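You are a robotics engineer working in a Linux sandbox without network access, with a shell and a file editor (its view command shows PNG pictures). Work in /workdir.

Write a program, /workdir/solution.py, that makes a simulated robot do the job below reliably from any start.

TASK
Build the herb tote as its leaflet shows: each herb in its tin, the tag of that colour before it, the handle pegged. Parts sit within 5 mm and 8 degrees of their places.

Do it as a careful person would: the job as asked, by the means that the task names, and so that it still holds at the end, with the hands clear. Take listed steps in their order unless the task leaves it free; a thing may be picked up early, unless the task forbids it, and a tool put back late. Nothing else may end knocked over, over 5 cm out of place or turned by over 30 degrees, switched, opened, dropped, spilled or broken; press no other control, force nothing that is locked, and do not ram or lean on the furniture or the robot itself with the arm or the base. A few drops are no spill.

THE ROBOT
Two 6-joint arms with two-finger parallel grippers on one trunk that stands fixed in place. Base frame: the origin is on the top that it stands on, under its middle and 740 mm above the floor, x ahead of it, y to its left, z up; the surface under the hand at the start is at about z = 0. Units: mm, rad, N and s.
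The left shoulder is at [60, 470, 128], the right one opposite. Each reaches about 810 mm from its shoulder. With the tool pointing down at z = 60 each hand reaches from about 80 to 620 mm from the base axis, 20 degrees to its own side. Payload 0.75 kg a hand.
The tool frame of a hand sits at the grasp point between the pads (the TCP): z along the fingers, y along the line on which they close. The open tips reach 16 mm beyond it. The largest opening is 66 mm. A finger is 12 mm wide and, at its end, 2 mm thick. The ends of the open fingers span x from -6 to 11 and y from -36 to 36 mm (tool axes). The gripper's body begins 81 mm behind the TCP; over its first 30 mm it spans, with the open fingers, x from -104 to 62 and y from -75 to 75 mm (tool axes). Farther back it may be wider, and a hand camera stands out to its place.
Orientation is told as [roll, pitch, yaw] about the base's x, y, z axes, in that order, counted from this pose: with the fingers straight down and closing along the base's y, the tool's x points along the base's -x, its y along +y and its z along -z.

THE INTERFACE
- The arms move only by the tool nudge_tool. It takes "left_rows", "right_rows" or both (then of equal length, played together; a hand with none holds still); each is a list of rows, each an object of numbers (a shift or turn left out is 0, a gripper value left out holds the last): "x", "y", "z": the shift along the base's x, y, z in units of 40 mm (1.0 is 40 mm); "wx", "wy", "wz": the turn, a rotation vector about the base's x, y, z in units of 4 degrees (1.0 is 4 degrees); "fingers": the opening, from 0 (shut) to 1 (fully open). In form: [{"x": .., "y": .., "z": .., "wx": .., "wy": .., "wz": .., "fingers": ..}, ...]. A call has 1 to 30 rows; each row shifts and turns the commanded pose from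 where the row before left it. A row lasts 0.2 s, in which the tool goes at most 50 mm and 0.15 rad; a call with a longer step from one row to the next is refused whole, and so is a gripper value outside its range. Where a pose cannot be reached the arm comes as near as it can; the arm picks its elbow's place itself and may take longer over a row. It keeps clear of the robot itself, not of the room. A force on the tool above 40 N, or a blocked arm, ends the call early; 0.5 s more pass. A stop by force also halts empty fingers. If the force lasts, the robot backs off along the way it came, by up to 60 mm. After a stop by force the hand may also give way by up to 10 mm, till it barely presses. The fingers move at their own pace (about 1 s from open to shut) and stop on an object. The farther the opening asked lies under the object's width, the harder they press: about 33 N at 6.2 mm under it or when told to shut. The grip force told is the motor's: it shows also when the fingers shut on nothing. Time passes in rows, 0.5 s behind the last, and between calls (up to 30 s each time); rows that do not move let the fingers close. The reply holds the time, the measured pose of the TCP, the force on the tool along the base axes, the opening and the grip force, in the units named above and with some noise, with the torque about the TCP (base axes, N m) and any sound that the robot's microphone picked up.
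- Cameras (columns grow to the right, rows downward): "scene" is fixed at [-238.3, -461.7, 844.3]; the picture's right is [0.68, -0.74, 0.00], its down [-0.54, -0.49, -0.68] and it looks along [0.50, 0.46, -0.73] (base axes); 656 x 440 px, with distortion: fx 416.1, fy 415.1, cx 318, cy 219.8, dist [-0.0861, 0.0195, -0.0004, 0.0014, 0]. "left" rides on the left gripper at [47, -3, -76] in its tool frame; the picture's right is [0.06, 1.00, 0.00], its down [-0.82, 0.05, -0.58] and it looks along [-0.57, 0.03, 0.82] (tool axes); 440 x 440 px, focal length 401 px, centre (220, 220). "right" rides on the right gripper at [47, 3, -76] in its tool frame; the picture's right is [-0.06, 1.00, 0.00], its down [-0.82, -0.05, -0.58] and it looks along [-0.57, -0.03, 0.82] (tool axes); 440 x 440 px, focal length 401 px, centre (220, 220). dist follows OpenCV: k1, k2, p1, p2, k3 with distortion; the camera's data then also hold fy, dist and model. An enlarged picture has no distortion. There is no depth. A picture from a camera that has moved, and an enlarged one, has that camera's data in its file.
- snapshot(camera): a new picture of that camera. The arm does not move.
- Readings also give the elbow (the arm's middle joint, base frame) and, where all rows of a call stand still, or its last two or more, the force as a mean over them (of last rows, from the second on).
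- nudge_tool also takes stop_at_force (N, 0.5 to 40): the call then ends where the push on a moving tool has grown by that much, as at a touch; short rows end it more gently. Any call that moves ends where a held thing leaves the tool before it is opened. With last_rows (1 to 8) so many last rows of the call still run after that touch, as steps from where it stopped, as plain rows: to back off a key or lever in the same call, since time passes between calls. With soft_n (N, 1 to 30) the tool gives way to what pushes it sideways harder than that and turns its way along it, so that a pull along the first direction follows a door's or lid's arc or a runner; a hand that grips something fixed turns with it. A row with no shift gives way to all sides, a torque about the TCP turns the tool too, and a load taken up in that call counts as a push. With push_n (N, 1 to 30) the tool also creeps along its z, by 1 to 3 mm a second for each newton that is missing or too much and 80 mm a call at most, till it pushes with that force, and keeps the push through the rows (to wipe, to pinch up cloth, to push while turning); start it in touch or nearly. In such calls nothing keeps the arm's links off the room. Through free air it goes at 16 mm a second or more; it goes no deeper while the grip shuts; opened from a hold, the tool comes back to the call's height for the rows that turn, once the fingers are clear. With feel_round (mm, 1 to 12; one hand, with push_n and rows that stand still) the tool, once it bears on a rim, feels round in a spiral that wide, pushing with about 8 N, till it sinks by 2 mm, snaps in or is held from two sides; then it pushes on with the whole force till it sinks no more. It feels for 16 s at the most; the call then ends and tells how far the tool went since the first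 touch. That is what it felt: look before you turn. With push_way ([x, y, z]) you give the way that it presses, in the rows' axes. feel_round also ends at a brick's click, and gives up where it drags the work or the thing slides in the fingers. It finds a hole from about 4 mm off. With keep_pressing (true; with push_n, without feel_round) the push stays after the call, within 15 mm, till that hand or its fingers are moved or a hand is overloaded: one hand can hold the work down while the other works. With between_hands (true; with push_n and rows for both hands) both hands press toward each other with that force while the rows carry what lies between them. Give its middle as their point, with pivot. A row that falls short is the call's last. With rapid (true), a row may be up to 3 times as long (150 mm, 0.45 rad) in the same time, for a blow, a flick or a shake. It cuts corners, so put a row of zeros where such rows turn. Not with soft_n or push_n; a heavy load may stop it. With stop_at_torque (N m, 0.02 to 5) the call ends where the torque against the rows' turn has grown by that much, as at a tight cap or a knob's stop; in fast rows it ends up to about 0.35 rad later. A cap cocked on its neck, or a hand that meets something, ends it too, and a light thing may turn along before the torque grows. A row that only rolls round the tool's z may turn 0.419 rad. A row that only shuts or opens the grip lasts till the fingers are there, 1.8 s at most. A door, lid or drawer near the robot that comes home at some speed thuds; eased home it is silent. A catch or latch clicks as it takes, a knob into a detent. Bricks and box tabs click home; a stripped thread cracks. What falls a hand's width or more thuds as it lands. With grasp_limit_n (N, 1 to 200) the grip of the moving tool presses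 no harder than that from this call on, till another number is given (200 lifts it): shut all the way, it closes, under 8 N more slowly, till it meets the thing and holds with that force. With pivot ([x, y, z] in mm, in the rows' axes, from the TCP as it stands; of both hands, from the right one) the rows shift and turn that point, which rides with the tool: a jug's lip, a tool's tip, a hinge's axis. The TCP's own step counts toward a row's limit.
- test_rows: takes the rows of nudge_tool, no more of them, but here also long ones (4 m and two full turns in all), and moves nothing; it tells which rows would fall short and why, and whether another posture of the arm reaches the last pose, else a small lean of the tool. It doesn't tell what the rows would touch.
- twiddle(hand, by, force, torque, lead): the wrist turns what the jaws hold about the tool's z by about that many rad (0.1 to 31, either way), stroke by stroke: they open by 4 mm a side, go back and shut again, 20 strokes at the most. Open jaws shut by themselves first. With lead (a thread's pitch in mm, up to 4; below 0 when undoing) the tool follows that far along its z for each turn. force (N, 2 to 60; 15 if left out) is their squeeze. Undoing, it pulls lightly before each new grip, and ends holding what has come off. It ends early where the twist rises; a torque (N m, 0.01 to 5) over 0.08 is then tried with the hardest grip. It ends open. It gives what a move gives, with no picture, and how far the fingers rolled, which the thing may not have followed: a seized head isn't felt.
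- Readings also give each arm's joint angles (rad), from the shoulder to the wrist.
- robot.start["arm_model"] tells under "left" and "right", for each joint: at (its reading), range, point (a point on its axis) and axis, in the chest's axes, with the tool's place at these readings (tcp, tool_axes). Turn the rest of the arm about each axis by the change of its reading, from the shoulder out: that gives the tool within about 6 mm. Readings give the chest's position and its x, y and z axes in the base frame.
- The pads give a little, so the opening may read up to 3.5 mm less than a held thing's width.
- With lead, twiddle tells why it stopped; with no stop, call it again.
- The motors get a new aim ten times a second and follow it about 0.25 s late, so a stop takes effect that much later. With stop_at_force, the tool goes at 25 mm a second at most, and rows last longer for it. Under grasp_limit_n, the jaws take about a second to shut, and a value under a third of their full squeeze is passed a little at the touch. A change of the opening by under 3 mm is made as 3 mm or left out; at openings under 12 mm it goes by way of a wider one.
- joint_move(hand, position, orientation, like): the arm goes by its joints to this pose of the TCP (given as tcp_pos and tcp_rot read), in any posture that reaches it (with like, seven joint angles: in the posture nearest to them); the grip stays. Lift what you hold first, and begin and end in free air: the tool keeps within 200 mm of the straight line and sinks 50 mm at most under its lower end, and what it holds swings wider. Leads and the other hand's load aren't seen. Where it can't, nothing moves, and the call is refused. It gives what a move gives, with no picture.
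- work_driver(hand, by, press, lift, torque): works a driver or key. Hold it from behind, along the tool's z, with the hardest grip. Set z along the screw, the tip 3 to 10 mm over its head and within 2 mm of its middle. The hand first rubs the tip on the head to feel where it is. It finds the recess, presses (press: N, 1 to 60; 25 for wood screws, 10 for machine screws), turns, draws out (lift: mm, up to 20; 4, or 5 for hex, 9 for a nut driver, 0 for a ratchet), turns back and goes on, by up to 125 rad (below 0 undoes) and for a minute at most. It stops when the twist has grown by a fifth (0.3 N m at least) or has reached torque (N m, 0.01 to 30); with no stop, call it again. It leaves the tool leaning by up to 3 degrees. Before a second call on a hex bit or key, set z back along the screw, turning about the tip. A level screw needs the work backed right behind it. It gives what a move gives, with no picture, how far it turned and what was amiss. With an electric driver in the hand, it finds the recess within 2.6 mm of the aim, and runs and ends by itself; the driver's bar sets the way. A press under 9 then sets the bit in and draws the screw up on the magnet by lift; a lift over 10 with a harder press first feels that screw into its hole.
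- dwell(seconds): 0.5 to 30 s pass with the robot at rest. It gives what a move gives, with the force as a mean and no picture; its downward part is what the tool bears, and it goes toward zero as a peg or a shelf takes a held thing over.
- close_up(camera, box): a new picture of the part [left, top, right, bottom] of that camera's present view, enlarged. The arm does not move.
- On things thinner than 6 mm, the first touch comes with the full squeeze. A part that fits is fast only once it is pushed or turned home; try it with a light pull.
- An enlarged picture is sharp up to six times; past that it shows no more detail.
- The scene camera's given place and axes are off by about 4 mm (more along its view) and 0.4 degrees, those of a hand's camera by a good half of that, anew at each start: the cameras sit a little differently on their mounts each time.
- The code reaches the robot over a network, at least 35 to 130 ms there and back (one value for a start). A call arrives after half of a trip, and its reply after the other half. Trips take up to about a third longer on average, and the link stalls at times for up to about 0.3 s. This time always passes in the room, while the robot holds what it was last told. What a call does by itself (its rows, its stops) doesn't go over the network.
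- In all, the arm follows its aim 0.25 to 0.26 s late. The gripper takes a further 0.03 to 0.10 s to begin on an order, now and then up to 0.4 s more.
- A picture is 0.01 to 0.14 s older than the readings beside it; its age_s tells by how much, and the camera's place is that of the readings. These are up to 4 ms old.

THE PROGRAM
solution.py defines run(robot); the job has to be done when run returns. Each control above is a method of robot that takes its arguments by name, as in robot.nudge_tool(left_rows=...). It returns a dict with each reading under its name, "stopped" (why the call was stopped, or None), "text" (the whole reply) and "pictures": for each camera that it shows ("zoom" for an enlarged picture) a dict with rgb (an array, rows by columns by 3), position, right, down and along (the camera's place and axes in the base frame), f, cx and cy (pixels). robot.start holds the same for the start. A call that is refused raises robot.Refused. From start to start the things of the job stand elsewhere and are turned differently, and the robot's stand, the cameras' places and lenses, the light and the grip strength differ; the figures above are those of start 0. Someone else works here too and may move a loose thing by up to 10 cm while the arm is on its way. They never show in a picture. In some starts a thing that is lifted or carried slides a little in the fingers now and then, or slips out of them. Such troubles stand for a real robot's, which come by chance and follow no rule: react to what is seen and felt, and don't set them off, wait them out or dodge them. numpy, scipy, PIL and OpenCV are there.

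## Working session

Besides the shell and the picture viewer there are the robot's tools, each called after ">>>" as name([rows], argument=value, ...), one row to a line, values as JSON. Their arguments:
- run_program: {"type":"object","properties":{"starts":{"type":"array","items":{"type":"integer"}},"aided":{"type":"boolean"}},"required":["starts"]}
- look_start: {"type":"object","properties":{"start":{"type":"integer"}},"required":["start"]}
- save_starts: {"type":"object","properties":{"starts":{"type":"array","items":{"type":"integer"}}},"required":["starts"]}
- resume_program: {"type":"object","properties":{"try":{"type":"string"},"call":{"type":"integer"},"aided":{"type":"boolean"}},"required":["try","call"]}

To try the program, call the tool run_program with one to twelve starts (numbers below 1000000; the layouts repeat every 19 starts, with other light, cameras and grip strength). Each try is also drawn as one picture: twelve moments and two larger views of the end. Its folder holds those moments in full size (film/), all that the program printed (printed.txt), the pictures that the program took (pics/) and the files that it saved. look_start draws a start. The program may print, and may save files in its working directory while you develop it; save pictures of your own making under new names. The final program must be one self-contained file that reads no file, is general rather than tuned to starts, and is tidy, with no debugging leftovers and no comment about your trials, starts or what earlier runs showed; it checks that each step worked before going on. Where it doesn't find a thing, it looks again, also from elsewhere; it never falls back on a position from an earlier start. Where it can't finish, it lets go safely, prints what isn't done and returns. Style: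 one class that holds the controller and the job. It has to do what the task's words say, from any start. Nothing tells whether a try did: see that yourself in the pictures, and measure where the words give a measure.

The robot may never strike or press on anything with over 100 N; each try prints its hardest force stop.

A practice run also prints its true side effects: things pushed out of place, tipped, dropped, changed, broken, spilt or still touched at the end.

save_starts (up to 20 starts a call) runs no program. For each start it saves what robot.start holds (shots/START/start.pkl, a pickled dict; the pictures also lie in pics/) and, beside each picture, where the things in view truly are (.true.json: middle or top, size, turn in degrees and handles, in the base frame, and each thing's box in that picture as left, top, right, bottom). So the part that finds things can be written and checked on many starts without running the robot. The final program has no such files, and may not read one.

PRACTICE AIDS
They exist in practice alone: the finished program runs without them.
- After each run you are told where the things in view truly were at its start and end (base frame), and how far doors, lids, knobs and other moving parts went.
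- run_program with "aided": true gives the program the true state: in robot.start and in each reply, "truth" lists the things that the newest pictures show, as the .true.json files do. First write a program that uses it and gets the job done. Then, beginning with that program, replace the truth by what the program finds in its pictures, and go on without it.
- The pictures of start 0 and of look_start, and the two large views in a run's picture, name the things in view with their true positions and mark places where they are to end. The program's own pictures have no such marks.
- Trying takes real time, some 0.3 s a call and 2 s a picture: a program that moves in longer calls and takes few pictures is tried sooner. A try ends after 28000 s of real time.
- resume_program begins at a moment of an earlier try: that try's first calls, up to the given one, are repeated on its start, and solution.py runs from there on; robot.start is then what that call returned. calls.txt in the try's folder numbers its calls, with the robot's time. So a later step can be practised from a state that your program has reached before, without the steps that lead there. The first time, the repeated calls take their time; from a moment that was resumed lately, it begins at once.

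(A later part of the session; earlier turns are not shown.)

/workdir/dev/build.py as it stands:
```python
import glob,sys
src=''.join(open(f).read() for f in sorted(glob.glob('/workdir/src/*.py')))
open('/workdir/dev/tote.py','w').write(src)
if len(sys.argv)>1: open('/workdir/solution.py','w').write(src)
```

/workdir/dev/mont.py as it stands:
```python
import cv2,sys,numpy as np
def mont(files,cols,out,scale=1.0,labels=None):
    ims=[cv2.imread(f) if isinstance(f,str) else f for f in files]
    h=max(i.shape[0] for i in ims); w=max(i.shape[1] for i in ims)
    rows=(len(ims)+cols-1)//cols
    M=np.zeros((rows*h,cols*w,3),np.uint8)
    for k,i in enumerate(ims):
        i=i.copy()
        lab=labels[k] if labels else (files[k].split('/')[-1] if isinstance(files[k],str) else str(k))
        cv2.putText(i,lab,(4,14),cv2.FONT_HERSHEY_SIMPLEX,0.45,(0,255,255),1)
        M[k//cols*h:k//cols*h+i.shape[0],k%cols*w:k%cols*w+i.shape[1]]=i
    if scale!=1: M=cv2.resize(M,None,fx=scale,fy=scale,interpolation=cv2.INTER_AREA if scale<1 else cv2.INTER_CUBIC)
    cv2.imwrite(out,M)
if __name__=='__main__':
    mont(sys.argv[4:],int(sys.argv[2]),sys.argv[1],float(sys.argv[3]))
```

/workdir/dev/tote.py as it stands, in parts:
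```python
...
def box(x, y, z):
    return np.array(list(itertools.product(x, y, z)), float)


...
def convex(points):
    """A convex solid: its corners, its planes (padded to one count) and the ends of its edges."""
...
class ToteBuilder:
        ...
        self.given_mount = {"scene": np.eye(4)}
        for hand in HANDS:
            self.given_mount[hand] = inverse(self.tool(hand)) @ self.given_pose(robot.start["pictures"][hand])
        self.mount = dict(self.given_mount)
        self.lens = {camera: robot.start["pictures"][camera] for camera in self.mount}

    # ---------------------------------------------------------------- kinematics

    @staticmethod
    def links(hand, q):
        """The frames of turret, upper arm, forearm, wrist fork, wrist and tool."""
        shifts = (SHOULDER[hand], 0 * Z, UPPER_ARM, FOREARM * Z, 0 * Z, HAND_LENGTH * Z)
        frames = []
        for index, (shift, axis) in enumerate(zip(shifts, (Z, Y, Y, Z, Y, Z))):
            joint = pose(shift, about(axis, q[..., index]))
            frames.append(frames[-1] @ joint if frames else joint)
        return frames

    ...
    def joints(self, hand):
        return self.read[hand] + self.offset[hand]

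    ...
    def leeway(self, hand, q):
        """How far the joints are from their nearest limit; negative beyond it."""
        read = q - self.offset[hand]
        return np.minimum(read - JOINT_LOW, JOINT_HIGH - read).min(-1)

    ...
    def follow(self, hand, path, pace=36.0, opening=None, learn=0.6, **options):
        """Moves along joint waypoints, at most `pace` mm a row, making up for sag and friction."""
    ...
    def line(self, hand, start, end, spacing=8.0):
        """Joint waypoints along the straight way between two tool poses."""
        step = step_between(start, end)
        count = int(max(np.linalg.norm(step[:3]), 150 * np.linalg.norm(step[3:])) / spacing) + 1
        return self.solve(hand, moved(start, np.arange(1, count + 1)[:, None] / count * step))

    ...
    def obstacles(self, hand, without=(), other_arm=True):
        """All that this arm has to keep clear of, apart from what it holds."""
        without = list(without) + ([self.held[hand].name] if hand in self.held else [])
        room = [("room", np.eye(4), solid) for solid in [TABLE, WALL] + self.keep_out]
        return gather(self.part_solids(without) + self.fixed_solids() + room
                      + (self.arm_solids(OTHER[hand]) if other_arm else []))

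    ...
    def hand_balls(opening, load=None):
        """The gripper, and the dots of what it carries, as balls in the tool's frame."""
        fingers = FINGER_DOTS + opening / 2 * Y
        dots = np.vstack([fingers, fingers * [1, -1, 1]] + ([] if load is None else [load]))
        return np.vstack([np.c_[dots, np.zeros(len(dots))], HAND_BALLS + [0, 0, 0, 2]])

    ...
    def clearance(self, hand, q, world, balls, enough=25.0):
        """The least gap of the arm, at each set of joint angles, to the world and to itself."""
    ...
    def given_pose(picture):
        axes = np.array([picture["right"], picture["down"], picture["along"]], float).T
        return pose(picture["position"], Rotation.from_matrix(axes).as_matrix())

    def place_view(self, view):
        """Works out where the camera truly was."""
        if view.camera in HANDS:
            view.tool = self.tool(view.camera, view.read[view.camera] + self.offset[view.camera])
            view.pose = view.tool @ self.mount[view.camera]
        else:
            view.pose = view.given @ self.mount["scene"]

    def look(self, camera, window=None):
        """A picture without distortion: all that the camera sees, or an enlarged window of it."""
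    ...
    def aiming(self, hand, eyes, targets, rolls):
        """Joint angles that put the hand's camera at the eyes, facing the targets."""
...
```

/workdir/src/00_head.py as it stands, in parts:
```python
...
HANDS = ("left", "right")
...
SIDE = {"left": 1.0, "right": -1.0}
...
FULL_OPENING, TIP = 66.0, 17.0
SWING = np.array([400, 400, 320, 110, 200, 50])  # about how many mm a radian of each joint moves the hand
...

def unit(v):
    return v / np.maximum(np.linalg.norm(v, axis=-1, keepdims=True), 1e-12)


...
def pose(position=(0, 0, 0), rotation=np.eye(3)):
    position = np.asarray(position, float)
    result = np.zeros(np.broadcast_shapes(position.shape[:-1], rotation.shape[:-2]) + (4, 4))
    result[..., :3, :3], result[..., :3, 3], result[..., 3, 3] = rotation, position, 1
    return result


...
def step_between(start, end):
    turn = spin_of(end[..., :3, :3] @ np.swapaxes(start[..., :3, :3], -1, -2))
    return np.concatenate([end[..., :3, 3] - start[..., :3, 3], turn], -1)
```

```bash
cd /workdir; cat >> src/00_head.py <<'E'
E
python3 - <<'E'
p='/workdir/src/00_head.py'; s=open(p).read()
s=s.replace("""

def unit(v):""","""
REST = {hand: np.array([0.3 * SIDE[hand], -0.5, 1.6, 0.0, 1.7, 0.0]) for hand in HANDS}
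# Where the left camera goes to survey its half of the table (x, y, z), and the spot that it faces (x, y).
SURVEY = np.array([(200, 560, 430, 480, 380), (230, 420, 430, 330, 650), (180, 330, 430, 430, 80),
                   (380, 100, 420, 380, 420), (330, 60, 430, 400, 20), (130, 60, 420, 140, 0),
                   (130, 220, 430, 130, 200), (300, 260, 450, 300, 260), (470, 300, 440, 600, 280),
                   (480, 470, 430, 620, 500), (420, 420, 450, 180, 340), (330, 480, 450, 330, 480),
                   (400, 660, 430, 470, 680), (170, 640, 430, 180, 640)], float)
LEAFLET_ZONE, LEAFLET_FACING = np.array([590.0, 70.0, 130.0]), np.array([-0.866, 0.0, 0.5])


def unit(v):""",1)
open(p,'w').write(s)
E
cat > src/35_survey.py <<'E'
    # ---------------------------------------------------------------- first look and calibration

    def rest(self, hand):
        return self.travel(hand, REST[hand])

    def survey(self):
        """Pictures of the whole table and of the leaflet, taken from above all that may stand there."""
        for hand in HANDS:
            tool = self.tool(hand)
            self.follow(hand, self.line(hand, tool, pose(max(0.0, 340 - tool[2, 3]) * Z) @ tool), opening=FULL_OPENING)
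        self.keep_out = [convex(box((370, 900), (-1200, 1200), (0, 285))),
                         convex(box((-100, 900), (-1200, 1200), (0, 175)))]
        for hand in HANDS:
            self.rest(hand)
        table, leaflet = [], []
        for hand in HANDS:
            world, balls = self.obstacles(hand), self.hand_balls(FULL_OPENING)
            for spot in SURVEY * [1, SIDE[hand], 1, 1, SIDE[hand]]:
                q = self.aiming(hand, spot[:3], np.r_[spot[3:], 0], np.radians(np.arange(-180, 180, 10)))
                q = q[(self.leeway(hand, q) > 0.03) & (self.clearance(hand, q, world, balls) > 15)]
                if len(q) and self.travel(hand, q[np.argmin(np.abs(q - self.joints(hand)) @ SWING)]):
                    table.append(self.look(hand))
            for q in self.leaflet_postures(hand, world, balls):
                if self.travel(hand, q):
                    leaflet.append(self.look(hand, (45, 45, 395, 395)))
            self.rest(hand)
        self.keep_out = []
        return table, leaflet

    def leaflet_postures(self, hand, world, balls, count=10):
        """Postures, as unlike as can be, in which the hand's camera faces the leaflet."""
        eyes = self.random.uniform((100, -450, 280), (560, 500, 620), (9000, 3))
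        away = np.linalg.norm(eyes - LEAFLET_ZONE, axis=1)
        eyes = eyes[(away > 330) & (away < 560) & (unit(eyes - LEAFLET_ZONE) @ LEAFLET_FACING > 0.68)]
        q = self.aiming(hand, eyes, LEAFLET_ZONE, self.random.uniform(-np.pi, np.pi, len(eyes)))
        q = q[self.leeway(hand, q) > 0.08][:500]
        q = q[self.clearance(hand, q, world, balls) > 20]
        chosen = [q[0]]
        while len(chosen) <= count:
            distance = np.linalg.norm((q[:, None] - chosen) * [1.5, 1.5, 1.2, 1, 1.2, 0.6], axis=-1)
            chosen.append(q[distance.min(1).argmax()])
        chosen, tour = chosen[1:], [self.joints(hand)]
        while chosen:
            tour.append(chosen.pop(np.argmin(np.abs(chosen - tour[-1]) @ SWING)))
        return tour[1:]

    def scene_pictures(self):
        """The table as the fixed camera sees it, in enlarged windows, and then the leaflet."""
        spots = [(x, y, 30) for x in (190, 500) for y in (-400, -150, 100, 350, 600)]
        windows = [self.window("scene", box(*np.add.outer(spot, (-1, 1) * np.ones(2)).T.reshape(2, 3).T * 0
                                            + np.array(spot)[:, None] + np.outer((170, 140, 40), (-1, 1))))
                   for spot in spots]
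        return [self.look("scene", window) for window in windows if window is not None]

E
python3 - <<'E'
p='/workdir/src/35_survey.py'; s=open(p).read()
a=s.index("    def scene_pictures")
s=s[:a]+'''    def scene_pictures(self):
        """The table as the fixed camera sees it, in enlarged windows."""
        patch = box((-165, 165), (-125, 125), (0, 60))
        views = [self.look_at("scene", patch + (x, y, 0)) for x in (190, 520) for y in range(-400, 700, 250)]
        return [view for view in views if view]

'''
open(p,'w').write(s)
p='/workdir/src/30_camera.py'; s=open(p).read()
s=s.replace("""    @staticmethod
    def project(""",'''    def present(self, camera):
        """The camera as it stands now, without a picture."""
        lens = self.lens[camera]
        view = Record(camera=camera, focal=lens["f"], centre=np.array([lens["cx"], lens["cy"]]) - 0.5,
                      given=self.given_pose(lens), read=dict(self.read), width=dict(self.width))
        self.place_view(view)
        return view

    def look_at(self, camera, points, border=1.08):
        """An enlarged picture round some points, or None where the camera can't have them in view."""
        size = np.array(self.lens[camera]["rgb"].shape[1::-1], float)
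        pixels = self.project(self.present(camera), points)
        if ((pixels > 0) & (pixels < size)).all(1).mean() < 0.2:
            return None
        low, high = np.clip(pixels.min(0), 0, size), np.clip(pixels.max(0), 0, size)
        half = size / 2 * np.clip(((high - low) / size).max() * border, 1 / 6, 1)
        middle = np.clip((low + high) / 2, half, size - half)
        return self.look(camera, np.r_[middle - half, middle + half])

    @staticmethod
    def project(''')
open(p,'w').write(s)
E
python3 dev/build.py
cat > solution.py <<'E'
import sys; sys.path.insert(0,'/workdir/dev')
from tote import *
import pickle,time
class T(ToteBuilder):
    def call(s,name,**k):
        r=super().call(name,**k)
        if r.get('stopped') or (name=='nudge_tool' and r['text'].count('\n')>18): print(name,r['stopped'],[l for l in r['text'].split('\n') if not l.startswith(('left','right','chest','time'))])
        return r
    def travel(s,h,q,**k):
        ok=super().travel(h,q,**k); e=np.linalg.norm(step_between(s.tool(h),s.tool(h,q))[:3])
        if not ok or e>6: print('travel',h,ok,round(e,1),q.round(2))
        return ok
def run(robot):
    s=T(robot); t=time.time()
    table,leaf=s.survey()
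    scene=s.scene_pictures(); leaf.append(s.look_at('scene',LEAFLET_ZONE+box((-80,80),(-260,300),(-130,130))))
    pickle.dump((robot.start,table,leaf,scene),open('survey.pkl','wb'))
    print(len(table),len(leaf),len(scene),'real',round(time.time()-t),'cpu',round(time.process_time()))
E
```

```text
(no output)
```

>>> run_program(starts=[5])

```text
start 5: the program ran to its end; ended at 314 s after 126 calls; force stops 0; side effects: none; picture: runs/011_start5/film.png
truly, at the start (base frame, mm): pine tote floor middle [299.0, 104.0, 18.0], turned -93.0 degrees; four-hole tin holder middle [269.0, 435.0, 8.0], turned -90.0 degrees; green end board middle [469.0, 510.0, 115.0], turned -90.0 degrees; pine slat middle [403.0, 103.0, 22.0], turned -94.0 degrees; pink herb tag middle [319.0, 579.0, 10.0], turned 147.0 degrees; green end board middle [469.0, 445.0, 115.0], turned -90.0 degrees; pine slat middle [443.0, 100.0, 22.0], turned -94.0 degrees; chive plug middle [366.0, -320.0, 74.0], turned -147.0 degrees; basil plug middle [73.0, -60.0, 63.0], turned -94.0 degrees; blue herb tin middle [244.0, -135.0, 40.0], turned -50.0 degrees; tote handle middle [483.0, 97.0, 26.0], turned -94.0 degrees; blue herb tag middle [200.0, 327.0, 8.0], turned -103.0 degrees; red wooden peg middle [429.0, 574.0, 20.0], turned 114.0 degrees; purple sage plug middle [521.0, -186.0, 66.0], turned -43.0 degrees; red wooden peg middle [493.0, 314.0, 20.0], turned 168.0 degrees; yellow herb tin middle [107.0, -166.0, 40.0], turned -180.0 degrees
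truly, at the end (base frame, mm): pine tote floor middle [299.0, 104.0, 18.0], turned -93.0 degrees; four-hole tin holder middle [269.0, 435.0, 8.0], turned -90.0 degrees; green end board middle [469.0, 510.0, 115.0], turned -90.0 degrees; pine slat middle [403.0, 103.0, 22.0], turned -94.0 degrees; pink herb tag middle [319.0, 579.0, 10.0], turned 147.0 degrees; green end board middle [469.0, 445.0, 115.0], turned -90.0 degrees; pine slat middle [443.0, 100.0, 22.0], turned -94.0 degrees; basil plug middle [73.0, -60.0, 63.0], turned -94.0 degrees; blue herb tin middle [244.0, -135.0, 40.0], turned -50.0 degrees; tote handle middle [483.0, 97.0, 26.0], turned -94.0 degrees; blue herb tag middle [200.0, 327.0, 8.0], turned -103.0 degrees; red wooden peg middle [429.0, 574.0, 20.0], turned 114.0 degrees; purple sage plug middle [521.0, -186.0, 66.0], turned -43.0 degrees; red wooden peg middle [493.0, 314.0, 20.0], turned 168.0 degrees; yellow herb tin middle [107.0, -166.0, 40.0], turned -180.0 degrees; pink herb tin middle [266.0, -326.0, 40.0], turned -93.0 degrees
nudge_tool None []
nudge_tool None []
nudge_tool None []
nudge_tool None []
nudge_tool None []
nudge_tool None []
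nudge_tool None []
nudge_tool None []
nudge_tool None []
nudge_tool None []
nudge_tool None []
nudge_tool None []
nudge_tool None []
nudge_tool None []
nudge_tool None []
nudge_tool None []
nudge_tool None []
nudge_tool None []
nudge_tool None []
nudge_tool None []
nudge_tool None []
nudge_tool None []
nudge_tool None []
nudge_tool None []
nudge_tool None []
nudge_tool None []
nudge_tool None []
nudge_tool None []
nudge_tool None []
nudge_tool None []
nudge_tool None []
nudge_tool None []
nudge_tool None []
nudge_tool None []
nudge_tool None []
nudge_tool None []
nudge_tool None []
nudge_tool None []
nudge_tool None []
nudge_tool None []
nudge_tool None []
nudge_tool None []
nudge_tool None []
nudge_tool None []
nudge_tool None []
nudge_tool None []
nudge_tool None []
nudge_tool None []
nudge_tool None []
nudge_tool None []
nudge_tool None []
nudge_tool None []
nudge_tool None []
nudge_tool None []
nudge_tool None []
nudge_tool None []
nudge_tool None []
nudge_tool None []
nudge_tool None []
nudge_tool None []
nudge_tool None []
nudge_tool None []
nudge_tool None []
nudge_tool None []
nudge_tool None []
nudge_tool None []
nudge_tool None []
nudge_tool None []
nudge_tool None []
26 21 10 real 118 cpu 2
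```

```bash
cd /workdir; sed -i 's/ or (name==.nudge_tool. and r\[.text.\].count(.\\n.)>18)//' solution.py; grep -n stopped solution.py; python3 dev/mont.py view/a.png 8 0.55 $(ls runs/011_start5/pics/*.png | tail -n +4 | head -32)
```

```text
7:        if r.get('stopped'): print(name,r['stopped'],[l for l in r['text'].split('\n') if not l.startswith(('left','right','chest','time'))])
```

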